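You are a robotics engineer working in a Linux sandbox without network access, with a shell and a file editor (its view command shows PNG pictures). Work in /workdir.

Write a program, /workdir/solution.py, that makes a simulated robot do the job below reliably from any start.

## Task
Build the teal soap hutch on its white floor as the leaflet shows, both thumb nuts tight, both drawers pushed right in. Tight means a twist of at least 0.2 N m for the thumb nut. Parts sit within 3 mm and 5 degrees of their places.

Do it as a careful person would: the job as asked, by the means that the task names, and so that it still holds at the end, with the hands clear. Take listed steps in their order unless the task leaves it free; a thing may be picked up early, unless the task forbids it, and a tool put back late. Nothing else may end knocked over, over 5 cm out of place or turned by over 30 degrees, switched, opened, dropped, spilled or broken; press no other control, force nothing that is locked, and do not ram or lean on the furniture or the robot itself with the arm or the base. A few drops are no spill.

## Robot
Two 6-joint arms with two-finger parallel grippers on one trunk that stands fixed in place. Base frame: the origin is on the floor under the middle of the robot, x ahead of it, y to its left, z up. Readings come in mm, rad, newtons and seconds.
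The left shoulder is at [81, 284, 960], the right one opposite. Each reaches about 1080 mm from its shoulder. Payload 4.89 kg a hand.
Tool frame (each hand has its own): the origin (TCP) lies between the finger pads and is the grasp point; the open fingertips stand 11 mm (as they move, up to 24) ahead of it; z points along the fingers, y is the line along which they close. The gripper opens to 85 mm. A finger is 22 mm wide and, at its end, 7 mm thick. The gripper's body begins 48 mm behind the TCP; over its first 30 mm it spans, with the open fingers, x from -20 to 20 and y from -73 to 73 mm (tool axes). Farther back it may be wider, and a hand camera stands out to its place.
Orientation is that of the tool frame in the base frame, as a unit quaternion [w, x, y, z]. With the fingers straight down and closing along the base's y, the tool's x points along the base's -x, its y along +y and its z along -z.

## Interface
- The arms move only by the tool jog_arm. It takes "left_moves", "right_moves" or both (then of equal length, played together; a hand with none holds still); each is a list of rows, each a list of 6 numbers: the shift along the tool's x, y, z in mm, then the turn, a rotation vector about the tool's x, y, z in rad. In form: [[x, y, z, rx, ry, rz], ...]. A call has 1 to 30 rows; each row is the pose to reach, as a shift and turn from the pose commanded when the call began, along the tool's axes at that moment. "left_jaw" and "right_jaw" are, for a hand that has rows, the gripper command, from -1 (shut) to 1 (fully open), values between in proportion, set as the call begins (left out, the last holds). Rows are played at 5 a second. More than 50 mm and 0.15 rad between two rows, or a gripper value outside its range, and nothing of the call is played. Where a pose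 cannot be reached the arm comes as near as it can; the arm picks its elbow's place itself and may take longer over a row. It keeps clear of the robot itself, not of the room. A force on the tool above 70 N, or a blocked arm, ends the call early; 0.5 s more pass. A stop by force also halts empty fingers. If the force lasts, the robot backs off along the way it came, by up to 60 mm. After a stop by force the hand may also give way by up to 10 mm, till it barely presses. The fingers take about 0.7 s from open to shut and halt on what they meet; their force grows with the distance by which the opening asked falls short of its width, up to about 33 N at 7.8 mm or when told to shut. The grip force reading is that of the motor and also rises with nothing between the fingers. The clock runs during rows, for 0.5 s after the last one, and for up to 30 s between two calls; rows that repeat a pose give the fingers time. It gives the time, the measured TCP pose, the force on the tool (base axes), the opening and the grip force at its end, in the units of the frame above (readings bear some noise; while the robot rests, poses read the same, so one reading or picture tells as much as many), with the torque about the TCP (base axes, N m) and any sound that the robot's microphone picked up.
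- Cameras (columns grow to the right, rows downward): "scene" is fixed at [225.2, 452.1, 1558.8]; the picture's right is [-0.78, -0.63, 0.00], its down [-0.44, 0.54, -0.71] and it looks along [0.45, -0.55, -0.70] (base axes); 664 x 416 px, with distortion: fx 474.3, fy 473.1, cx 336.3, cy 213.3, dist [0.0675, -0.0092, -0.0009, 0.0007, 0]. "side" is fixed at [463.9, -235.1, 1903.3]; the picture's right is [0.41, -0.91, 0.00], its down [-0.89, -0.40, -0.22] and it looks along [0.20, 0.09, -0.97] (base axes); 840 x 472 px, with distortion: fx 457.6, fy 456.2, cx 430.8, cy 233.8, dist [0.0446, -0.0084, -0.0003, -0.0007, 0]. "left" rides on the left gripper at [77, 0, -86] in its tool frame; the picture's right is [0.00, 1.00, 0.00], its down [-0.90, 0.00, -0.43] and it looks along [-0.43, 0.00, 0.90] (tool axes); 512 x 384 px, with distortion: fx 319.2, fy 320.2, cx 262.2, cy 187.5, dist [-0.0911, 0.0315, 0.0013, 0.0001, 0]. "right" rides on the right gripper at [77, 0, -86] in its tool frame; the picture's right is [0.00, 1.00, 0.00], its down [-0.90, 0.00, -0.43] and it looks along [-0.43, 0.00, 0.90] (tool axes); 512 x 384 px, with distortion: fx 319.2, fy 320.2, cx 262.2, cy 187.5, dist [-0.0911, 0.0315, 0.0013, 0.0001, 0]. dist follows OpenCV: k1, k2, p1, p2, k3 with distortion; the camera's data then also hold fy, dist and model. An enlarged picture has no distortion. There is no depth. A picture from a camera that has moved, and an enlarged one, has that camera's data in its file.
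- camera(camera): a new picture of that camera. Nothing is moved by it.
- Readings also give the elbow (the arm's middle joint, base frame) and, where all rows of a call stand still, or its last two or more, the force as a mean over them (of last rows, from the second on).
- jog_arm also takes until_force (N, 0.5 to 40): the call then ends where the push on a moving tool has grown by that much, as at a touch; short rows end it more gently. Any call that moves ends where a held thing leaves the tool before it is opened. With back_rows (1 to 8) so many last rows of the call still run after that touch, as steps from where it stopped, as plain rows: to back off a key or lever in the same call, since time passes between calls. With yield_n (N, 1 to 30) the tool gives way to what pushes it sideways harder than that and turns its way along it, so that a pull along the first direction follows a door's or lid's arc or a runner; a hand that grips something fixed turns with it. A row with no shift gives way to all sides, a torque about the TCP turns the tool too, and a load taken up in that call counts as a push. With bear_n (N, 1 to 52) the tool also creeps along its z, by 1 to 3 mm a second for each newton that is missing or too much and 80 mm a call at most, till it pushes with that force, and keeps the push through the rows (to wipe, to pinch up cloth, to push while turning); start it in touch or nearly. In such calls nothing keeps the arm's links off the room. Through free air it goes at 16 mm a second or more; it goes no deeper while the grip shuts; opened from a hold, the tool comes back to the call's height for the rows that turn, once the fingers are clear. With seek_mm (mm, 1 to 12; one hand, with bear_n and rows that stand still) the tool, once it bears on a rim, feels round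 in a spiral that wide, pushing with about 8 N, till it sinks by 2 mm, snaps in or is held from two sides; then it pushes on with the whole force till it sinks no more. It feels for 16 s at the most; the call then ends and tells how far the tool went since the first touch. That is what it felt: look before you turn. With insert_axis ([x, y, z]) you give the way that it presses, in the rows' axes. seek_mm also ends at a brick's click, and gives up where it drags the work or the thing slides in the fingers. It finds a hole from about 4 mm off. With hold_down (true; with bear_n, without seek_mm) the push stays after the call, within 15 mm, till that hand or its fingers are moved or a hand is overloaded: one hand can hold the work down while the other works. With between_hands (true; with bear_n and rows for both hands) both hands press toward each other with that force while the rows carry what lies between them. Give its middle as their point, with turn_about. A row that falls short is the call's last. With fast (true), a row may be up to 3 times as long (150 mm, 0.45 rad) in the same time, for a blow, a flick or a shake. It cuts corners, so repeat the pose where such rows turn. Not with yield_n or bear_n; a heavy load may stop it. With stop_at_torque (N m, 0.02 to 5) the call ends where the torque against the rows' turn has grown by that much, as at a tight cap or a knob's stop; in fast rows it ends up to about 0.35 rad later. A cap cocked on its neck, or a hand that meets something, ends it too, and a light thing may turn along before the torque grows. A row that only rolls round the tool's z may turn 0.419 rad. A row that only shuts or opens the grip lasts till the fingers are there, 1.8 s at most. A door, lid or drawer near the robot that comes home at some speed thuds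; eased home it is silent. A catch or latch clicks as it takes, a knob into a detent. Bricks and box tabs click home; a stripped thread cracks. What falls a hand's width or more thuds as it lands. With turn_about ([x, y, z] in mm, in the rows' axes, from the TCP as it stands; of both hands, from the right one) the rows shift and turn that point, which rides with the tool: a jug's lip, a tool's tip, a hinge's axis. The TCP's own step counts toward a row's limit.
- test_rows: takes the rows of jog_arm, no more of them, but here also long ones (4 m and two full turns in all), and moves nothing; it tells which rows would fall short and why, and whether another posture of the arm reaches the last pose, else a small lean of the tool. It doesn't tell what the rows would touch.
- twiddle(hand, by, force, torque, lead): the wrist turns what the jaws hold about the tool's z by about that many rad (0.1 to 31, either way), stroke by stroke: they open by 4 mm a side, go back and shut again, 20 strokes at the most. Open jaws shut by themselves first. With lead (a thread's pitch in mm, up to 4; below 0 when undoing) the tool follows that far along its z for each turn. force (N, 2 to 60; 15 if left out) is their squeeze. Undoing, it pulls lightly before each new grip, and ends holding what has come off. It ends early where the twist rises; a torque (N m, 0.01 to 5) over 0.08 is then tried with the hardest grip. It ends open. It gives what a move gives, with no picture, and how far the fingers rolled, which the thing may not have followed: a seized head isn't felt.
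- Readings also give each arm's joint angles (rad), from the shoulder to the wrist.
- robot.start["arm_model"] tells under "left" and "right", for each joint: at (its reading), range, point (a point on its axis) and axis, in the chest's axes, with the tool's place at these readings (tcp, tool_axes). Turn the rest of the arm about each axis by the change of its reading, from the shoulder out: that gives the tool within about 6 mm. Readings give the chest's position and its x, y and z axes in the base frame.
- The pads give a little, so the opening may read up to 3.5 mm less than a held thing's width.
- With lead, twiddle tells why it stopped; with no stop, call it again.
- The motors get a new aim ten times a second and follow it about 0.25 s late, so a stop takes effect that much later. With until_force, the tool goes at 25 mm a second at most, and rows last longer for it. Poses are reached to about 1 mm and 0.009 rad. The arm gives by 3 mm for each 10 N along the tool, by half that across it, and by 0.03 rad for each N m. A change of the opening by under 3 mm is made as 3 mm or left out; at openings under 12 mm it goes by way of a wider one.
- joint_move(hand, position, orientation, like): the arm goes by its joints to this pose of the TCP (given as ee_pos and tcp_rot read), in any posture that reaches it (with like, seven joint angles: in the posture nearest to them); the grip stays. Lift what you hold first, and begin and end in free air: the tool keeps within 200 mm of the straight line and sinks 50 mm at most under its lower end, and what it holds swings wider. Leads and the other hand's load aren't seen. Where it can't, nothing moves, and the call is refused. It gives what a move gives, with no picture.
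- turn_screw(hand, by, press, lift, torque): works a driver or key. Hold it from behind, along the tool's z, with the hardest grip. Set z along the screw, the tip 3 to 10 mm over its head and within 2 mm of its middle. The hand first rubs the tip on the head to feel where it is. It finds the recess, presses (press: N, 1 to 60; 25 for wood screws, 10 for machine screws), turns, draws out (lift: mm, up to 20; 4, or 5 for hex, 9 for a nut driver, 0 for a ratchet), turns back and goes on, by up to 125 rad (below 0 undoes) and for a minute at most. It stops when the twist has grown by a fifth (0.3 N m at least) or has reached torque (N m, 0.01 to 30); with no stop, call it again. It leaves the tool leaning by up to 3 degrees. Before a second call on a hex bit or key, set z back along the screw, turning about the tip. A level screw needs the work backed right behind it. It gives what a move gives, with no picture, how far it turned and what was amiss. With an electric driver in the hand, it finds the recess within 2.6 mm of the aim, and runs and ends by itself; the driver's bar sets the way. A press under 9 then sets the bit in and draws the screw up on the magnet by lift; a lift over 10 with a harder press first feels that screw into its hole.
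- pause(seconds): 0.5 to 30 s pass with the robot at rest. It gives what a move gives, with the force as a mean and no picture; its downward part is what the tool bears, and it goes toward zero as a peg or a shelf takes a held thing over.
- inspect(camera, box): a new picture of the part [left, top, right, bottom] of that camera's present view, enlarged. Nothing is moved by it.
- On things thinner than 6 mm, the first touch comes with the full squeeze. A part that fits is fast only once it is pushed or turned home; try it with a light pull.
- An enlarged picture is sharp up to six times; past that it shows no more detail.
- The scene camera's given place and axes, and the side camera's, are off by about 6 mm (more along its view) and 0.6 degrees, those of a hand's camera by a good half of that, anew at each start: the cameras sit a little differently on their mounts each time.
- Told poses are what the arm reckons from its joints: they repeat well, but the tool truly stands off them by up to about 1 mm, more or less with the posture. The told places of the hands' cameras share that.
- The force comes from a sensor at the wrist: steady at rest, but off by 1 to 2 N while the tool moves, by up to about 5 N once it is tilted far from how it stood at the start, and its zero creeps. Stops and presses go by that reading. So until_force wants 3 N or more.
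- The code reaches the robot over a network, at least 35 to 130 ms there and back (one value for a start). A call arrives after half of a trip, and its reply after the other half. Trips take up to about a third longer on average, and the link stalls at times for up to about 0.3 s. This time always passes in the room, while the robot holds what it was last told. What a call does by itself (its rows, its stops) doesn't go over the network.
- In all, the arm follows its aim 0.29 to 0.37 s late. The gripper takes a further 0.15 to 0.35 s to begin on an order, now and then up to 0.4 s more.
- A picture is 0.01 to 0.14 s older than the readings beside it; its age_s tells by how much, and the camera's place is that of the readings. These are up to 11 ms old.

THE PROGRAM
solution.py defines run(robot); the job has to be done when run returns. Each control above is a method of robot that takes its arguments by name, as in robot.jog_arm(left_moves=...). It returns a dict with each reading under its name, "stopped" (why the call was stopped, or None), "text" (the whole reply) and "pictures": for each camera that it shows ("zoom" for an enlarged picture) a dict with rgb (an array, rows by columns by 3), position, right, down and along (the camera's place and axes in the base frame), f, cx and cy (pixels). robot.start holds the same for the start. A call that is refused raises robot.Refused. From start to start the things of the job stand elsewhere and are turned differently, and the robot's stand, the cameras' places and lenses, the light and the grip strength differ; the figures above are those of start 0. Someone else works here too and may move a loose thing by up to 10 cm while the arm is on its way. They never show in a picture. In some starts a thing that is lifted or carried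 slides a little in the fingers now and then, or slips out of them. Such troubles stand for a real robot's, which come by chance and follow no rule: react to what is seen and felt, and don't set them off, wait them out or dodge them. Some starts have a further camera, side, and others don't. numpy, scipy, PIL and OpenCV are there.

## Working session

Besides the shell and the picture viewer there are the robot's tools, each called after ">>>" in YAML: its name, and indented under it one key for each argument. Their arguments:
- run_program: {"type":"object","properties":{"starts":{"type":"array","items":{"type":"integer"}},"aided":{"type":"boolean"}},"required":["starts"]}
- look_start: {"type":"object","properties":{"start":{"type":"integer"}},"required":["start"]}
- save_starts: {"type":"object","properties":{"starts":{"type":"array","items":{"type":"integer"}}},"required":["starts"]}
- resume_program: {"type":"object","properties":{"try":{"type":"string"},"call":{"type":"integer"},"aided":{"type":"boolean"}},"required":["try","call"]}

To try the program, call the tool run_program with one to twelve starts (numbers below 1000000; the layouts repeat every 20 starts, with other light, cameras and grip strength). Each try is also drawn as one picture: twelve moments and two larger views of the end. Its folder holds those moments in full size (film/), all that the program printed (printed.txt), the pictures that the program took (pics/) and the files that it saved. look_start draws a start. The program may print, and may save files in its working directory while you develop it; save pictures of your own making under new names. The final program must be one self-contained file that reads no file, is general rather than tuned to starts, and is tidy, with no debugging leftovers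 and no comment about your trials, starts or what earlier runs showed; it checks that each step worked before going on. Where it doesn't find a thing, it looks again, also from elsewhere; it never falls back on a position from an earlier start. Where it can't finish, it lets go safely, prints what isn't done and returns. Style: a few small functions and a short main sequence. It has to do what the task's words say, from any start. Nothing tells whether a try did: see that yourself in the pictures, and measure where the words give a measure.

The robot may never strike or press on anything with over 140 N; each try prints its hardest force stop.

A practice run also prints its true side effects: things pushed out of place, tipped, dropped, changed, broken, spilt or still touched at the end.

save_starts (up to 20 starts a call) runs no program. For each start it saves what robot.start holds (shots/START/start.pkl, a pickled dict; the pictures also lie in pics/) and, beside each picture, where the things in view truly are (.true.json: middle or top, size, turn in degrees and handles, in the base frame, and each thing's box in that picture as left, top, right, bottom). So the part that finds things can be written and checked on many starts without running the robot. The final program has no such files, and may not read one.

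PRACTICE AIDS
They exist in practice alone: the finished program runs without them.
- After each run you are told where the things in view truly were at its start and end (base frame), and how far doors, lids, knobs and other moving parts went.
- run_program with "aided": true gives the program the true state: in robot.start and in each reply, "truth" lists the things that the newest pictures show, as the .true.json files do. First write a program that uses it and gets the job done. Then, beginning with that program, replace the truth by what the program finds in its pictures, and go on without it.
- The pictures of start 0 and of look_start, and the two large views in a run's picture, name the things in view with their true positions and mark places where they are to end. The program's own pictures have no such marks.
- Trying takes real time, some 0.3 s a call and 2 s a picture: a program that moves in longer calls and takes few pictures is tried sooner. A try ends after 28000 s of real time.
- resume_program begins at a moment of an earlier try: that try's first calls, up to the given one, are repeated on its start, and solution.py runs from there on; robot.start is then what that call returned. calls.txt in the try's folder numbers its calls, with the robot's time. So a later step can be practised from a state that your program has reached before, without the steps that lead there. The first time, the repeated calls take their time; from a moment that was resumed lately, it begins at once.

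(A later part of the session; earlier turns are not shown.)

>>> run_program:
  starts: [20,32,38,21,42,27,36,29]
  aided: true

```text
start 20: the program ran to its end; ended at 501 s after 220 calls; force stops 0; side effects: none; picture: runs/022_start20/film.png
truly, at the start (base frame, mm): hutch dowel middle [650.0, 279.0, 762.0], turned -90.0 degrees; hutch dowel middle [650.0, 243.0, 762.0], turned -90.0 degrees; hutch dowel middle [650.0, 207.0, 762.0], turned -90.0 degrees; hutch dowel middle [650.0, 171.0, 762.0], turned -90.0 degrees; left cheek middle [830.0, 216.0, 840.0], turned -90.0 degrees; right cheek middle [830.0, 154.0, 840.0], turned -90.0 degrees; back panel middle [835.0, 285.0, 826.0], turned 0.0 degrees; divided shelf middle [920.0, -451.0, 761.0], turned -101.0 degrees; token drawer middle [712.0, -386.0, 765.0], turned -87.0 degrees; token drawer middle [730.0, -624.0, 765.0], turned -2.0 degrees; gallery rod middle [845.0, 85.0, 769.0], turned 0.0 degrees; hutch roof middle [669.0, -140.0, 761.0], turned -91.0 degrees; thumb nut middle [684.0, 69.0, 748.0], turned -171.0 degrees; thumb nut middle [703.0, 151.0, 748.0], turned 168.0 degrees; hutch floor middle [850.0, -130.0, 755.0], turned -90.0 degrees
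truly, at the end (base frame, mm): hutch dowel middle [796.0, 5.0, 763.0], turned -80.0 degrees; hutch dowel middle [891.0, 5.0, 763.0], turned -146.0 degrees; hutch dowel middle [795.0, -265.0, 762.0], turned -176.0 degrees; hutch dowel middle [890.0, -265.0, 762.0], turned 125.0 degrees; left cheek middle [851.0, 1.0, 853.0], turned -90.0 degrees; right cheek middle [850.0, -261.0, 853.0], turned -90.0 degrees; back panel middle [925.0, -131.0, 839.0], turned -90.0 degrees; divided shelf middle [843.0, -130.0, 839.0], turned -90.0 degrees; token drawer middle [712.0, -386.0, 765.0], turned -87.0 degrees; token drawer middle [730.0, -624.0, 765.0], turned -2.0 degrees; gallery rod middle [845.0, 85.0, 769.0], turned 0.0 degrees; hutch roof middle [669.0, -140.0, 761.0], turned -91.0 degrees; thumb nut middle [684.0, 69.0, 748.0], turned -171.0 degrees; thumb nut middle [703.0, 151.0, 748.0], turned 168.0 degrees; hutch floor middle [850.0, -130.0, 755.0], turned -90.0 degrees; soap hutch leaflet middle [1140.0, -342.0, 873.0], turned -90.0 degrees
                                                                                                                                                                                                                                                                                                                                                                                                                                                                                                                                                                                                                                                                                                                                                                                                                                                                                                                                                                                                                                                                                                                                                                                                                                                                                                                                                                                      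                                                                                                                                                                                                                                                                                                                                                                                                                                                                                                                                                                                                                                                                                                                                                                                                                                                                                                                                                           
0#26:0.0 1#51:0.0 2#74:0.0 3#97:0.0 4#121:0.0 5#146:0.0 6#169:0.0 7#195:0.0 FAILED #220   File "solution.py", line 937, in detour
    raise Trouble(f"no hand gets at the {part.name}")
<run_path>.Trouble: no hand gets at the rod
 |  real 863s

start 32: the program ran to its end; ended at 501 s after 229 calls; force stops 0; side effects: none; picture: runs/022_start32/film.png
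truly, at the start (base frame, mm): hutch dowel middle [700.0, 229.0, 762.0], turned -90.0 degrees; hutch dowel middle [700.0, 193.0, 762.0], turned -90.0 degrees; hutch dowel middle [700.0, 157.0, 762.0], turned -90.0 degrees; hutch dowel middle [700.0, 121.0, 762.0], turned -90.0 degrees; left cheek middle [880.0, 166.0, 840.0], turned -90.0 degrees; right cheek middle [880.0, 104.0, 840.0], turned -90.0 degrees; back panel middle [885.0, 235.0, 826.0], turned 0.0 degrees; divided shelf middle [949.0, -494.0, 761.0], turned -89.0 degrees; token drawer middle [751.0, -414.0, 765.0], turned -95.0 degrees; token drawer middle [749.0, -607.0, 765.0], turned -83.0 degrees; gallery rod middle [895.0, 35.0, 769.0], turned 0.0 degrees; hutch roof middle [759.0, -180.0, 761.0], turned -89.0 degrees; thumb nut middle [679.0, -72.0, 748.0], turned -81.0 degrees; thumb nut middle [756.0, 114.0, 748.0], turned 13.0 degrees; hutch floor middle [900.0, -180.0, 755.0], turned -90.0 degrees
truly, at the end (base frame, mm): hutch dowel middle [846.0, -36.0, 773.0], turned -53.0 degrees; hutch dowel middle [941.0, -34.0, 774.0], turned -172.0 degrees; hutch dowel middle [841.0, -301.0, 770.0], turned -117.0 degrees; hutch dowel middle [936.0, -304.0, 770.0], turned 178.0 degrees; left cheek middle [895.0, 60.0, 789.0], turned -94.0 degrees; right cheek middle [899.0, -207.0, 772.0], turned -92.0 degrees; back panel middle [1061.0, -110.0, 755.0], turned 125.0 degrees; divided shelf middle [949.0, -494.0, 761.0], turned -89.0 degrees; token drawer middle [751.0, -414.0, 765.0], turned -95.0 degrees; token drawer middle [749.0, -607.0, 765.0], turned -83.0 degrees; gallery rod middle [895.0, 36.0, 769.0], turned 0.0 degrees; hutch roof middle [739.0, -180.0, 761.0], turned -90.0 degrees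; thumb nut middle [679.0, -72.0, 748.0], turned -81.0 degrees; thumb nut middle [756.0, 114.0, 748.0], turned 13.0 degrees
                                                                                                                                                                                                                                                                                                                                                                                                                                                                                                                                                                                                                                                                                                                                                                                                                                                                                                                                                                                                                                                                                                                                                                                                                                                                                                                                                                                                                                                                                                                                                                                                                                                                                                                                                                                                                                                                                                                                                                                                                                                                                                                                                                                                                                                                                                                                                   
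0#49:0.0 1#73:0.0 2#97:0.0 3#120:0.0 4#144:0.0 5#168:0.0 FAILED #229   File "solution.py", line 974, in find
    raise Trouble(f"the {thing.name} was not found")
<run_path>.Trouble: the back panel was not found
 | rec back pa#220 real 816s

start 38: the program ran to its end; ended at 348 s after 161 calls; force stops 0; side effects: none; picture: runs/022_start38/film.png
truly, at the start (base frame, mm): hutch dowel middle [700.0, 279.0, 762.0], turned -90.0 degrees; hutch dowel middle [700.0, 243.0, 762.0], turned -90.0 degrees; hutch dowel middle [700.0, 207.0, 762.0], turned -90.0 degrees; hutch dowel middle [700.0, 171.0, 762.0], turned -90.0 degrees; left cheek middle [880.0, 216.0, 840.0], turned -90.0 degrees; right cheek middle [880.0, 154.0, 840.0], turned -90.0 degrees; back panel middle [885.0, 285.0, 826.0], turned 0.0 degrees; divided shelf middle [975.0, -457.0, 761.0], turned 88.0 degrees; token drawer middle [758.0, -385.0, 765.0], turned -85.0 degrees; token drawer middle [771.0, -574.0, 765.0], turned 20.0 degrees; gallery rod middle [895.0, 85.0, 769.0], turned 0.0 degrees; hutch roof middle [728.0, -143.0, 761.0], turned -102.0 degrees; thumb nut middle [738.0, 50.0, 748.0], turned 155.0 degrees; thumb nut middle [751.0, 131.0, 748.0], turned 67.0 degrees
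truly, at the end (base frame, mm): hutch dowel middle [845.0, 4.0, 762.0], turned -120.0 degrees; hutch dowel middle [940.0, 4.0, 762.0], turned -150.0 degrees; hutch dowel middle [845.0, -265.0, 763.0], turned -93.0 degrees; hutch dowel middle [939.0, -265.0, 763.0], turned -159.0 degrees; left cheek middle [800.0, 137.0, 864.0], turned -90.0 degrees; right cheek middle [899.0, -261.0, 853.0], turned -90.0 degrees; back panel middle [885.0, 285.0, 826.0], turned 0.0 degrees; divided shelf middle [975.0, -457.0, 761.0], turned 88.0 degrees; token drawer middle [758.0, -385.0, 765.0], turned -85.0 degrees; token drawer middle [771.0, -574.0, 765.0], turned 20.0 degrees; gallery rod middle [895.0, 85.0, 769.0], turned 0.0 degrees; hutch roof middle [728.0, -143.0, 761.0], turned -102.0 degrees; thumb nut middle [738.0, 50.0, 748.0], turned 155.0 degrees; thumb nut middle [746.0, 131.0, 748.0], turned 72.0 degrees
                                                                                                                                                                                                                                                                                                                                                                                                                                                                                                                                                                                                                                                                                                                                                                                                                                                                                                                                                                                                                                                                                                                                                                                                                                                                                                                                                                                                                                                                                                                                  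                                                                                                                                                                                                                                                                                                                                                                                                                                                                                                                                                                                                                                                                                                                                                                                                                  
0#26:0.0 1#49:0.0 2#73:0.0 3#96:0.0 4#120:0.0 FAILED #161   File "solution.py", line 974, in find
    raise Trouble(f"the {thing.name} was not found")
<run_path>.Trouble: the left cheek was not found
 | LOST#152, rec left ch#152 real 579s

start 21: the program ran to its end; ended at 1188 s after 446 calls; force stops 0; side effects: none; picture: runs/022_start21/film.png
truly, at the start (base frame, mm): hutch dowel middle [650.0, 279.0, 762.0], turned -90.0 degrees; hutch dowel middle [650.0, 243.0, 762.0], turned -90.0 degrees; hutch dowel middle [650.0, 207.0, 762.0], turned -90.0 degrees; hutch dowel middle [650.0, 171.0, 762.0], turned -90.0 degrees; left cheek middle [830.0, 216.0, 840.0], turned -90.0 degrees; right cheek middle [830.0, 154.0, 840.0], turned -90.0 degrees; back panel middle [835.0, 285.0, 826.0], turned 0.0 degrees; divided shelf middle [910.0, -439.0, 761.0], turned -95.0 degrees; token drawer middle [702.0, -388.0, 765.0], turned -91.0 degrees; token drawer middle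 [701.0, -631.0, 765.0], turned -151.0 degrees; gallery rod middle [845.0, 85.0, 769.0], turned 0.0 degrees; hutch roof middle [670.0, -143.0, 761.0], turned -89.0 degrees; thumb nut middle [640.0, 78.0, 748.0], turned -66.0 degrees; thumb nut middle [696.0, 147.0, 748.0], turned 134.0 degrees; hutch floor middle [850.0, -130.0, 755.0], turned -90.0 degrees
truly, at the end (base frame, mm): hutch dowel middle [795.0, 5.0, 763.0], turned -126.0 degrees; hutch dowel middle [890.0, 5.0, 763.0], turned -164.0 degrees; hutch dowel middle [795.0, -265.0, 763.0], turned 136.0 degrees; hutch dowel middle [890.0, -266.0, 763.0], turned -111.0 degrees; left cheek middle [849.0, 0.0, 854.0], turned -90.0 degrees; right cheek middle [850.0, -262.0, 853.0], turned -90.0 degrees; back panel middle [924.0, -130.0, 839.0], turned -90.0 degrees; divided shelf middle [842.0, -131.0, 839.0], turned -90.0 degrees; token drawer middle [702.0, -388.0, 765.0], turned -91.0 degrees; token drawer middle [701.0, -631.0, 765.0], turned -151.0 degrees; gallery rod middle [790.0, -129.0, 850.0], turned 90.0 degrees; hutch roof middle [897.0, -130.0, 945.0], turned -90.0 degrees; thumb nut middle [885.0, -266.0, 946.0], turned -111.0 degrees; thumb nut middle [853.0, 144.0, 748.0], turned 155.0 degrees
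                                                                                                                                                                                                                                                                                                                                                                                                                                                                                                                                                                                                                                                                                                                                                                                                                                                                                                                                                                                                                                                                                                                                                                                                                                                                                                                                                                                                                                                                                                                                                                                                                                                                                                                                                                                                                                                                                                                                                                                                                                                                                                                                                                          
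0#26:0.0 1#57:0.0 2#85:0.0 3#110:0.0 4#135:0.0 5#160:0.0 6#183:0.0 7#214:0.0 8#239:0.0 9#264:0.0 10#287:0.0 FAILED #446   File "solution.py", line 1272, in build_in
    raise Trouble(f"the {part.name} is not in its place")
<run_path>.Trouble: the thumb nut is not in its place
 | jam thumb n#305, jam thumb n#316, jam thumb n#390, rec thumb n#410, rec thumb n#419, rec thumb n#428, rec thumb n#437 real 2288s

start 42: the program ran to its end; ended at 243 s after 64 calls; force stops 0; side effects: none; picture: runs/022_start42/film.png
truly, at the start (base frame, mm): hutch dowel middle [650.0, 329.0, 762.0], turned -90.0 degrees; hutch dowel middle [650.0, 293.0, 762.0], turned -90.0 degrees; hutch dowel middle [650.0, 257.0, 762.0], turned -90.0 degrees; hutch dowel middle [650.0, 221.0, 762.0], turned -90.0 degrees; left cheek middle [830.0, 266.0, 840.0], turned -90.0 degrees; right cheek middle [830.0, 204.0, 840.0], turned -90.0 degrees; back panel middle [835.0, 335.0, 826.0], turned 0.0 degrees; divided shelf middle [908.0, -386.0, 761.0], turned 94.0 degrees; token drawer middle [712.0, -328.0, 765.0], turned -93.0 degrees; token drawer middle [690.0, -512.0, 765.0], turned -22.0 degrees; gallery rod middle [845.0, 135.0, 769.0], turned 0.0 degrees; hutch roof middle [685.0, -83.0, 761.0], turned -89.0 degrees; thumb nut middle [634.0, 114.0, 748.0], turned -106.0 degrees; thumb nut middle [709.0, 238.0, 748.0], turned 13.0 degrees; hutch floor middle [850.0, -80.0, 755.0], turned -90.0 degrees
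truly, at the end (base frame, mm): hutch dowel middle [650.0, 329.0, 762.0], turned -90.0 degrees; hutch dowel middle [650.0, 293.0, 762.0], turned -90.0 degrees; hutch dowel middle [650.0, 257.0, 762.0], turned -90.0 degrees; hutch dowel middle [650.0, 221.0, 762.0], turned -90.0 degrees; left cheek middle [830.0, 266.0, 840.0], turned -90.0 degrees; right cheek middle [830.0, 204.0, 840.0], turned -90.0 degrees; back panel middle [835.0, 335.0, 826.0], turned 0.0 degrees; divided shelf middle [908.0, -386.0, 761.0], turned 94.0 degrees; token drawer middle [712.0, -328.0, 765.0], turned -93.0 degrees; token drawer middle [690.0, -512.0, 765.0], turned -22.0 degrees; gallery rod middle [845.0, 135.0, 769.0], turned 0.0 degrees; hutch roof middle [685.0, -83.0, 761.0], turned -89.0 degrees; thumb nut middle [634.0, 114.0, 748.0], turned -106.0 degrees; thumb nut middle [709.0, 238.0, 748.0], turned 13.0 degrees
                                                                                                                                                                                                                                                                                                                                                                                                                                                                                                                                                                                                                                                                                                                                                                                                                                                                                                                                                                                                                                                                                                                                                                                                                                                                                                                                                                                                                                                                                                                                  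                                                                                                                                                                                                                                                                                                                                                                                                                                                                                                                                                                                                                                                                                                                                                                                                                         
FAILED #64   File "solution.py", line 1272, in build_in
    raise Trouble(f"the {part.name} is not in its place")
<run_path>.Trouble: the dowel is not in its place
 | rec dowel#28, rec dowel#37, rec dowel#46, rec dowel#55 real 664s

start 27: the program ran to its end; ended at 602 s after 268 calls; force stops 0; side effects: none; picture: runs/022_start27/film.png
truly, at the start (base frame, mm): hutch dowel middle [650.0, 129.0, 762.0], turned -90.0 degrees; hutch dowel middle [650.0, 93.0, 762.0], turned -90.0 degrees; hutch dowel middle [650.0, 57.0, 762.0], turned -90.0 degrees; hutch dowel middle [650.0, 21.0, 762.0], turned -90.0 degrees; left cheek middle [830.0, 66.0, 840.0], turned -90.0 degrees; right cheek middle [830.0, 4.0, 840.0], turned -90.0 degrees; back panel middle [835.0, 135.0, 826.0], turned 0.0 degrees; divided shelf middle [911.0, -619.0, 761.0], turned -90.0 degrees; token drawer middle [711.0, -541.0, 765.0], turned -95.0 degrees; token drawer middle [724.0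, -765.0, 765.0], turned 177.0 degrees; gallery rod middle [845.0, -65.0, 769.0], turned 0.0 degrees; hutch roof middle [679.0, -239.0, 761.0], turned 95.0 degrees; thumb nut middle [646.0, -47.0, 748.0], turned 47.0 degrees; thumb nut middle [710.0, 11.0, 748.0], turned 12.0 degrees
truly, at the end (base frame, mm): hutch dowel middle [795.0, -144.0, 763.0], turned -120.0 degrees; hutch dowel middle [890.0, -144.0, 762.0], turned -166.0 degrees; hutch dowel middle [796.0, -417.0, 764.0], turned -42.0 degrees; hutch dowel middle [891.0, -417.0, 764.0], turned -52.0 degrees; left cheek middle [850.0, -148.0, 853.0], turned -90.0 degrees; right cheek middle [851.0, -430.0, 854.0], turned -90.0 degrees; back panel middle [925.0, -281.0, 839.0], turned 90.0 degrees; divided shelf middle [842.0, -280.0, 809.0], turned -90.0 degrees; token drawer middle [711.0, -541.0, 765.0], turned -95.0 degrees; token drawer middle [724.0, -765.0, 765.0], turned 177.0 degrees; gallery rod middle [845.0, -65.0, 769.0], turned 0.0 degrees; hutch roof middle [679.0, -239.0, 761.0], turned 95.0 degrees; thumb nut middle [646.0, -47.0, 748.0], turned 47.0 degrees; thumb nut middle [710.0, 11.0, 748.0], turned 12.0 degrees
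                                                                                                                                                                                                                                                                                                                                                                                                                                                                                                                                                                                                                                                                                                                                                                                                                                                                                                                                                                                                                                                                                                                                                                                                                                                                                                                                                                                                                                                                                                                                                                                                                                                                                                                                                                                                                                                                                                                                                                                                                                                                                                                                                                                                                                                                                                                                 
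0#26:0.0 1#59:0.0 2#83:0.0 3#106:0.0 4#131:0.0 5#154:0.0 6#178:0.0 FAILED #268   File "solution.py", line 974, in find
    raise Trouble(f"the {thing.name} was not found")
<run_path>.Trouble: the shelf was not found
 | jam dowel#43, rec shelf#259 real 1035s

start 36: the program ran to its end; ended at 1174 s after 525 calls; force stops 0; side effects: none; picture: runs/022_start36/film.png
truly, at the start (base frame, mm): hutch dowel middle [700.0, 329.0, 762.0], turned -90.0 degrees; hutch dowel middle [700.0, 293.0, 762.0], turned -90.0 degrees; hutch dowel middle [700.0, 257.0, 762.0], turned -90.0 degrees; hutch dowel middle [700.0, 221.0, 762.0], turned -90.0 degrees; left cheek middle [880.0, 266.0, 840.0], turned -90.0 degrees; right cheek middle [880.0, 204.0, 840.0], turned -90.0 degrees; back panel middle [885.0, 335.0, 826.0], turned 0.0 degrees; divided shelf middle [1002.0, -438.0, 761.0], turned -89.0 degrees; token drawer middle [803.0, -336.0, 765.0], turned -79.0 degrees; token drawer middle [778.0, -539.0, 765.0], turned 127.0 degrees; gallery rod middle [895.0, 135.0, 769.0], turned 0.0 degrees; hutch roof middle [731.0, -72.0, 761.0], turned -93.0 degrees; thumb nut middle [672.0, 120.0, 748.0], turned -77.0 degrees; thumb nut middle [753.0, 241.0, 748.0], turned -121.0 degrees; hutch floor middle [900.0, -80.0, 755.0], turned -90.0 degrees
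truly, at the end (base frame, mm): hutch dowel middle [845.0, 55.0, 763.0], turned -112.0 degrees; hutch dowel middle [940.0, 55.0, 763.0], turned 177.0 degrees; hutch dowel middle [845.0, -214.0, 763.0], turned 141.0 degrees; hutch dowel middle [940.0, -215.0, 762.0], turned -168.0 degrees; left cheek middle [901.0, 52.0, 854.0], turned -90.0 degrees; right cheek middle [900.0, -210.0, 853.0], turned -90.0 degrees; back panel middle [975.0, -80.0, 839.0], turned -90.0 degrees; divided shelf middle [894.0, -80.0, 839.0], turned -90.0 degrees; token drawer middle [752.0, -350.0, 765.0], turned -78.0 degrees; token drawer middle [778.0, -539.0, 765.0], turned 127.0 degrees; gallery rod middle [841.0, -82.0, 850.0], turned -90.0 degrees; hutch roof middle [948.0, -80.0, 945.0], turned -90.0 degrees; thumb nut middle [935.0, -215.0, 946.0], turned -84.0 degrees; thumb nut middle [966.0, 167.0, 753.0], turned 142.0 degrees
                                                                                                                                                                                                                                                                                                                                                                                                                                                                                                                                                                                                                                                                                                                                                                                                                                                                                                                                                                                                                                                                                                                                                                                                                                                                                                                                                                                                                                                                                                                           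                                                                                                                                                                                                                                                                                                                                                                                                                                                                                                       
0#26:0.0 1#49:0.0 2#75:0.0 3#100:0.0 4#123:0.0 5#147:0.0 6#170:0.0 7#195:0.0 8#221:0.0 9#244:0.0 10#269:0.0 FAILED #525   File "solution.py", line 1272, in build_in
    raise Trouble(f"the {part.name} is not in its place")
<run_path>.Trouble: the thumb nut is not in its place
 | jam thumb n#287, jam thumb n#298, jam thumb n#309, jam thumb n#320, jam thumb n#331, jam thumb n#342, jam thumb n#355, jam thumb n#366, jam thumb n#377, jam thumb n#388, jam thumb n#462, rec thumb n#483, rec thumb n#494, rec thumb n#505, rec thumb n#516 real 2185s

start 29: the program ran to its end; ended at 10 s after 8 calls; force stops 0; side effects: none; picture: runs/022_start29/film.png
truly, at the start (base frame, mm): hutch dowel middle [650.0, 279.0, 762.0], turned -90.0 degrees; hutch dowel middle [650.0, 243.0, 762.0], turned -90.0 degrees; hutch dowel middle [650.0, 207.0, 762.0], turned -90.0 degrees; hutch dowel middle [650.0, 171.0, 762.0], turned -90.0 degrees; left cheek middle [830.0, 216.0, 840.0], turned -90.0 degrees; right cheek middle [830.0, 154.0, 840.0], turned -90.0 degrees; back panel middle [835.0, 285.0, 826.0], turned 0.0 degrees; divided shelf middle [918.0, -485.0, 761.0], turned -93.0 degrees; token drawer middle [720.0, -367.0, 765.0], turned -94.0 degrees; token drawer middle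 [718.0, -584.0, 765.0], turned -144.0 degrees; gallery rod middle [845.0, 85.0, 769.0], turned 0.0 degrees; hutch roof middle [696.0, -134.0, 761.0], turned -88.0 degrees; thumb nut middle [646.0, 52.0, 748.0], turned 1.0 degrees; thumb nut middle [694.0, 135.0, 748.0], turned 148.0 degrees; hutch floor middle [850.0, -130.0, 755.0], turned -90.0 degrees
truly, at the end (base frame, mm): hutch dowel middle [650.0, 279.0, 762.0], turned -90.0 degrees; hutch dowel middle [650.0, 243.0, 762.0], turned -90.0 degrees; hutch dowel middle [650.0, 207.0, 762.0], turned -90.0 degrees; hutch dowel middle [650.0, 171.0, 762.0], turned -90.0 degrees; left cheek middle [830.0, 216.0, 840.0], turned -90.0 degrees; right cheek middle [830.0, 154.0, 840.0], turned -90.0 degrees; back panel middle [835.0, 285.0, 826.0], turned 0.0 degrees; divided shelf middle [918.0, -485.0, 761.0], turned -93.0 degrees; token drawer middle [720.0, -367.0, 765.0], turned -94.0 degrees; token drawer middle [718.0, -584.0, 765.0], turned -144.0 degrees; gallery rod middle [845.0, 85.0, 769.0], turned 0.0 degrees; hutch roof middle [696.0, -134.0, 761.0], turned -88.0 degrees; thumb nut middle [646.0, 52.0, 748.0], turned 1.0 degrees; thumb nut middle [694.0, 135.0, 748.0], turned 148.0 degrees
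                                                                                                                                                                                                                                                                                                                                                                                                                                                                                                                                                                                                                                                                                                                                                                                                                                                                                                                                                                                                                                                                                                                                                                                                                                                                                                                                                                                                                                                                                                                                                                                                                                                                                                                                                                                                                                                                                                                                                                                                                                                                                                                                                                                                                                                                                                                                                                                                                            
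FAILED #8   File "solution.py", line 974, in find
    raise Trouble(f"the {thing.name} was not found")
<run_path>.Trouble: the dowel strip was not found
 |  real 146s
```

```bash
cd /workdir; ls; ls src runs | head -80; wc -l src/*.py
```

```text
build.py
pics
runs
shots
solution.py
src
start0
tmp
runs:
002_start2
003_start0
004_start0
005_start0
006_start0
007_start0
008_start0
008_start11
008_start12
008_start16
008_start18
008_start2
008_start5
008_start7
009_start0
010_start0
011_start0
012_start0
012_start16
012_start3
012_start5
013_start0
014_start0
015_start0
016_start0
017_start0
018_start0
019_start0
020_start20
020_start25
020_start32
020_start38
021_start20
021_start25
021_start32
021_start38
022_start20
022_start21
022_start27
022_start29
022_start32
022_start36
022_start38
022_start42

src:
a2_parts.py
a_geom.py
b2_search.py
b_see.py
c_arm.py
d_plan.py
e_find.py
f_build.py
zdev.py
  185 src/a2_parts.py
  159 src/a_geom.py
   54 src/b2_search.py
  219 src/b_see.py
  232 src/c_arm.py
   88 src/d_plan.py
  108 src/e_find.py
  246 src/f_build.py
  124 src/zdev.py
 1415 total
```

```bash
cd /workdir; cat src/a_geom.py src/a2_parts.py
```

```text
"""Builds the soap hutch in the leaflet's order, guided by the two hand cameras.

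Lengths are in mm and poses are 4 x 4 matrices in the base frame. A part's own axes are those
that it has in the finished hutch: x to the back, y to the left, z up.
"""
import collections
import contextlib
import copy
import functools
import itertools

import cv2
import numpy as np
from scipy.linalg import eigh
from scipy.spatial.distance import cdist
from scipy.spatial.transform import Rotation

X, Y, Z = np.eye(3)
SAME = np.eye(4)
BENCH = 740.0


class Trouble(Exception):
    """A step that did not work."""


# ---------------------------------------------------------------- poses

def shift(x=0.0, y=0.0, z=0.0):
    pose = np.eye(4)
    pose[:3, 3] = x, y, z
    return pose


def twist(step):
    """The pose that shifts by step[:3] and turns by the rotation vector step[3:]."""
    pose = shift(*step[:3])
    pose[:3, :3] = cv2.Rodrigues(np.array(step[3:], float))[0]
    return pose


def turn(axis, degrees):
    pose = np.eye(4)
    pose[:3, :3] = cv2.Rodrigues(axis * np.radians(degrees))[0]
    return pose


def turn_at(point, axis, degrees):
    return shift(*point) @ turn(axis, degrees) @ inv(shift(*point))


def fingers_down(yaw, tilt):
    """The tool with its fingers down, tilted forward about the line along which they close."""
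    return turn(Z, yaw) @ turn(Y, 180 - tilt)


def inv(pose):
    return np.linalg.inv(pose)


def step_between(a, b):
    """The shift and turn that lead from pose a to pose b, along the axes of a."""
    way = inv(a) @ b
    return np.r_[way[:3, 3], Rotation.from_matrix(way[:3, :3]).as_rotvec()]


def apart(a, b):
    """How far two poses lie apart, in mm and degrees."""
    step = step_between(a, b)
    return np.linalg.norm(step[:3]), np.degrees(np.linalg.norm(step[3:]))


def placed(pose, points):
    return np.asarray(points) @ pose[:3, :3].T + pose[:3, 3]


def unit(v):
    return v / np.maximum(np.linalg.norm(v, axis=-1, keepdims=True), 1e-9)


# ---------------------------------------------------------------- shapes

def loft(colour, outlines, axis, levels):
    """The faces and edges of a solid that has these outlines at rising levels along the axis 0, 1 or 2."""
    rings = np.array([np.insert(np.array(outline, float), axis, level, 1) for outline, level in zip(outlines, levels)])
    up = np.eye(3)[axis]
    if np.cross(rings[0], np.roll(rings[0], -1, 0)).sum(0) @ up < 0:
        rings = rings[:, ::-1]
    ahead = np.roll(rings, -1, 1)
    sides = unit(np.cross(ahead[:-1] - rings[:-1], rings[1:] - rings[:-1]))
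    normals = np.concatenate([[sides[0] * 0 - up], sides, [sides[0] * 0 + up]])
    faces, edges = [(rings[0], -up, colour, False), (rings[-1], up, colour, False)], []
    for k, i in np.ndindex(rings.shape[:2]):
        edges.append((rings[k, i], ahead[k, i], normals[k, i], normals[k + 1, i]))
        if k < len(sides):
            rounded = max(sides[k, i] @ sides[k, i - 1], sides[k, i] @ sides[k, (i + 1) % len(rings[k])]) > 0.8
            faces.append((np.array([rings[k, i], ahead[k, i], ahead[k + 1, i], rings[k + 1, i]]), sides[k, i], colour, rounded))
            edges.append((rings[k, i], rings[k + 1, i], sides[k, i - 1], sides[k, i]))
    return faces, edges


def prism(colour, outline, axis, low, high):
    return loft(colour, [outline] * 2, axis, sorted((low, high)))


def box(colour, xs, ys, zs):
    return prism(colour, [(xs[0], ys[0]), (xs[1], ys[0]), (xs[1], ys[1]), (xs[0], ys[1])], 2, *zs)


def arc(centre, radius, start, end, count):
    angles = np.radians(np.linspace(start, end, count))
    return list(np.c_[np.cos(angles), np.sin(angles)] * radius + centre)


def peg(colour, centre, width, axis, low, high):
    return prism(colour, arc(centre, width / 2, 0, 342, 20), axis, low, high)


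def turned(colour, centre, widths, levels):
    return loft(colour, [arc(centre, width / 2, 0, 342, 20) for width in widths], 2, levels)


def unmarked(solid):
    """A solid that hides and bars things, but whose own edges are not looked for."""
    faces, edges = solid
    return faces, [(a, b, 0 * a, 0 * b) for a, b, _, _ in edges]


def both(size):
    return -size / 2, size / 2


class Thing:
    """A rigid thing made of prisms, with its pose as last measured."""

    def __init__(self, name, solids, pose=None):
        self.name, self.pose = name, pose
        self.faces = [face for faces, _ in solids for face in faces]
        self.edges = np.array([edge for _, edges in solids for edge in edges])
        ends = [np.array(edges)[:, :2].reshape(-1, 3) for _, edges in solids]
        self.boxes = np.array([(corners.min(0), corners.max(0)) for corners in ends])
        self.dots = np.vstack([np.linspace(a, b, int(np.linalg.norm(b - a) / 12) + 2) for a, b, _, _ in self.edges])
        self.dots = self.dots[np.unique(np.round(self.dots / 3), axis=0, return_index=True)[1]]
        self.corners = np.array(list(itertools.product(*zip(self.dots.min(0), self.dots.max(0)))))

    def points(self):
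        return placed(self.pose, self.dots)

    def distance(self, points):
        """How far each point lies outside the boxes round the solids."""
        local = placed(inv(self.pose), points)[:, None]
        out = np.maximum(self.boxes[:, 0] - local, local - self.boxes[:, 1])
        return (np.linalg.norm(np.maximum(out, 0), axis=2) + np.minimum(out.max(2), 0)).min(1)

    def at(self, pose):
        """The same thing, thought of as lying elsewhere."""
        other = copy.copy(self)
        other.pose = pose
        return other


# ---------------------------------------------------------------- the parts

HOLES = [(x, y) for y in (-135, 135) for x in (40, -55)]
PEGS = (-54, -18, 18, 54)
FLOOR_TOP, CHEEK_HEIGHT, DOWEL_DEPTH = 18.0, 165.0, 13.0
LOOSE = 38.0  # the opening at which the back panel can swing upright between leaning fingers


def floor_shape():
    jig = [unmarked(box("wood", (x * i, 103 * i), (y * j, 168 * j), (0, 11)))
           for i in (-1, 1) for j in (-1, 1) for x, y in ((48, 150.5), (85.5, 111))]
    return [box("white", (-84.9, 85), both(300), (0, 18)), box("teal", (-85, -84.9), both(300), (0, 17.9)),
            box("wood", (-75, 65), both(8), (18, 29.5)), *(peg("dark", hole, 10.3, 2, 18, 18.05) for hole in HOLES), *jig]


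def dowel_shape(colour, y=0.0, z=0.0):
    return turned(colour, (0, y), (5.3, 8, 8, 5.3), z + np.array([0, 2.5, 32.5, 35]))


def strip_shape(dowels):
    return [box("wood", both(30), both(160), (0, 17.5)), *(peg("dark", (0, y), 10.3, 2, 17.5, 17.55) for y in PEGS),
            *(dowel_shape("pale", y, 5) for y in dowels)]


def cheek_shape(inward):
    low = [(-85, 0), (85, 0), (85, 100), (-54, 100), (-54, 86.7), (-66, 86.7), (-66, 100), *arc((-73, 88), 12, 90, 180, 5)]
    high = [(85, 100), (85, 165), *arc((22, 145), 20, 90, 180, 6), *arc((-33, 135), 35, 0, -90, 8)]
    return [prism("teal", low, 1, *both(15)), prism("teal", high, 1, *both(15)), peg("steel", (35, 0), 5.7, 2, 165, 190),
            box("wood", (-74, 66), (7.5 * inward, 15.5 * inward), (52, 60)),
            box("wood", (70.5, 77.2), (1.5 * inward, 7.52 * inward), (1, 165.02))]


def shelf_shape():
    return [box("white", (-68, 77), both(253), (0, 8.6)), box("white", (-77, -68), both(253), (0, 19.4)),
            box("white", (-40, 77), both(9), (8.6, 41.4))]


def rod_shape():
    return [peg("steel", (0, 0), 9.5, 1, *both(289)), *(peg("steel", (0, 0), 15, 1, s * 144.5, s * 154) for s in (-1, 1))]


def roof_shape():
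    return [box("teal", both(75), both(300), (0, 15)), box("teal", (28.5, 37.5), both(220), (15, 43)),
            *(peg("dark", (-12.5, y), 7.5, 2, 15, 15.05) for y in (-135, 135))]


def drawer_shape():
    return [box("teal", (-77, -68), both(121), (0, 49.3)), box("white", (71, 77), both(109), (0, 45)),
            *(box("white", (-68, 77), (s * 54.5, s * 60.5), (0, 45)) for s in (-1, 1)),
            box("white", (-68, 71), both(109), (0, 4)),
            peg("white", (0, 27), 9, 0, -88.5, -77), peg("white", (0, 27), 17, 0, -94, -88.5)]


def fingertip(opening):
    """How far the fingertips stand ahead of the TCP."""
    return np.sqrt(57 ** 2 - (opening / 2 - 5) ** 2) - 32.6


def hand_shape(opening):
    gap, tip = opening / 2, fingertip(opening)
    finger = [(gap, tip), (gap + 7.5, tip), (gap + 7.5, tip - 8), (gap + 14, tip - 8), (gap + 14, tip - 42), (gap, tip - 42)]
    links = [(gap, tip - 43), (gap + 14, tip - 36), (gap + 32, tip - 42), (62 + 0.12 * opening, -62 - 0.3 * opening),
             (45, -100), (0, -100), (0, -47), (0.7 * gap, -47)]
    return [*(prism("dark", np.array(part) * [side, 1], 0, *both(width))
              for part, width in ((finger, 22), (links, 36)) for side in (-1, 1)),
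            box("dark", (58, 95), both(28), (-116, -80)), box("dark", (-54, -30), both(28), (-116, -80)),
            prism("dark", arc((0, 0), 39, 0, 315, 8), 2, -200, -100)]


# A grip is the tool's pose, seen from the part. A goal is a place for a part, with the names of the things
# that take it there, a function that gives the ways in for a grip, and one that ends the job.
# A way holds the part's poses, seen from the goal: first those while it is held, then those
# that the hand goes on to as if it still held it.
Grip = collections.namedtuple("Grip", "cost pose width point")
Goal = collections.namedtuple("Goal", "pose mates ways finish")
Way = collections.namedtuple("Way", "cost held after", defaults=[()])
CHEEKS = ("right cheek", "left cheek")


def pinches(points, yaw, width, tilts, cost=0.0):
    """Grips whose fingertips cross one of the points, the first being the best; yaw 0 closes along y."""
    return [Grip(cost + 0.3 * k + (tilt / 40) ** 2, shift(*point) @ fingers_down(yaw + flip, tilt)
                 @ shift(-np.clip(0.3 * tilt, -11, 11), 0, -fingertip(width)), width, np.array(point, float))
            for k, point in enumerate(points) for flip in (0, 180) for tilt in tilts]


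def spins(axis, step, span=360):
    return [turn(axis, angle) for angle in range(0, span, step)]


def flat(height=0.0, step=5, span=360):
    """The ways in which a thing may stand on the bench."""
    return [shift(z=BENCH + height) @ spin for spin in spins(Z, step, span)]


class Part(Thing):
    """A thing to build in.

    lies are the ways in which it may lie, and rise lifts it out of there. home is its goal.
    alike are the turns that leave it looking the same.
    """

    def __init__(self, name, solids, lies, rise, grips, home, alike=(SAME,)):
        super().__init__(name, solids)
        self.lies, self.rise, self.grips, self.home, self.alike = lies, rise, grips, home, alike


def from_above(height):
    return lambda grip: [Way(0, [shift(z=height), shift(z=height - 12), SAME])]


def from_front(start, height, end):
    return lambda grip: [Way(0, [*(shift(-x, 0, height) for x in (start, start - 16, end + 10, end)), shift(-end)])]


def panel_ways(grip):
    """The arms are too short to hold the panel upright over its grooves. It is set into their mouths
    leaning, drawn against their front walls, and then pushed upright by the loosened fingers."""
    steps = [shift(x, 0, CHEEK_HEIGHT + z) for x, z in ((2, 8), (2, -1.5), (-1, -3.5), (0, -3))]
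    return [Way(lean / 3, [step @ turn_at(-3 * X, Y, -lean) for step in steps[:3]],
                [steps[3] @ turn_at(grip.point, Y, -lean - 15) @ shift((LOOSE - grip.width) / 2)]) for lean in range(9, 28, 3)]


def roof_ways(grip):
    """The holes have play enough for the roof to lean a little."""
    return [Way(lean / 2, [shift(z=z) @ turn_at((-37.5, 0, 0), Y, -lean) for z in (31, 19, 0)]) for lean in (0, 2, 4)]


def rod_ways(grip):
    return [Way(roll / 40, [shift(z=z) @ turn(Y, -roll) for z in (22, 11)]) for roll in (0, 15, 30, 45)]


def nut_ways(grip):
    """The hand screws the nut down in strokes, the longer the better."""
    return [Way(120 / half, [shift(z=z) @ turn(Z, half) for z in (16, 7)], [turn(Z, half * k) for k in (1, 0.5, 0, -0.5, -1)])
            for half in (30, 45, 60)]


def dowel(hole):
    return Part("dowel", [dowel_shape("wood")], flat(5, span=1), 30, pinches([(0, 0, 17)], 0, 8, range(-40, 41, 10))[:9],
                Goal(shift(*hole, FLOOR_TOP - DOWEL_DEPTH), ["floor"], from_above(DOWEL_DEPTH + 6), set_down), spins(Z, 15))


def cheek(name, side):
    return Part(name, cheek_shape(-side), flat(5), 45,
                pinches([(14, 0, 126), (-15, 0, 74), (-32, 0, 68)], 0, 15, range(-60, 61, 10)),
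                Goal(shift(0, 135 * side, FLOOR_TOP), ["floor", "dowel"], from_above(35 - DOWEL_DEPTH + 6), set_down))


def panel():
    grips = [grip for y in range(-60, 61, 20)
             for grip in pinches([(0, y, 126), (0, y, 136)], 90, 6, range(-70, 71, 10), (y / 30) ** 2)]
    return Part("back panel", [box("white", both(6), both(265), (0, 162.5))], flat(5, span=180), 45, grips,
                Goal(shift(73.8, 0, FLOOR_TOP), CHEEKS, panel_ways, stand_up), spins(Z, 180))


def shelf():
    return Part("shelf", shelf_shape(), flat(), 30, pinches([(x, 0, 13) for x in (0, 15, -15, 30, -25)], 0, 9, range(-30, 31, 10)),
                Goal(shift(-7, 0, FLOOR_TOP + 60), CHEEKS, from_front(163, 4, 0), set_down))


def rod():
    grips = [grip for y in (0, -30, 30) for grip in pinches([(0, y, -9)], 90, 9.5, range(-40, 41, 10), abs(y) / 30)]
    return Part("rod", rod_shape(), flat(29, 3, 180), 30, grips,
                Goal(shift(-60, 0, FLOOR_TOP + 91.5), CHEEKS, rod_ways, set_down), spins(Z, 180))


def roof():
    grips = [grip for y in range(-90, 91, 30) for point, width, cost in (((33, y, 19), 9, 0), ((0, y, 3.5), 75, 1))
             for grip in pinches([point], 90, width, range(-50, 51, 10), cost + (y / 40) ** 2)]
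    return Part("roof", roof_shape(), flat(step=4), 30, grips,
                Goal(shift(47.5, 0, FLOOR_TOP + CHEEK_HEIGHT), CHEEKS, roof_ways, set_down))


def nut(side):
    return Part("thumb nut", [peg("bronze", (0, 0), 27, 2, 0, 15), peg("brass", (0, 0), 27, 2, 15, 16)], flat(span=1), 30,
                pinches([(0, 0, 4)], 0, 27, range(-40, 41, 10))[:9],
                Goal(shift(35, 135 * side, FLOOR_TOP + CHEEK_HEIGHT + 15), CHEEKS, nut_ways, screw_on), spins(Z, 15))


def drawer(side):
    return Part("drawer", drawer_shape(), flat(), 30, pinches([(-72.5, y, 24) for y in (25, -25)], 90, 9, range(-30, 31, 10)),
                Goal(shift(-7, 65.75 * side, FLOOR_TOP), ["floor", *CHEEKS], from_front(163, 3, 60), push_home))
```

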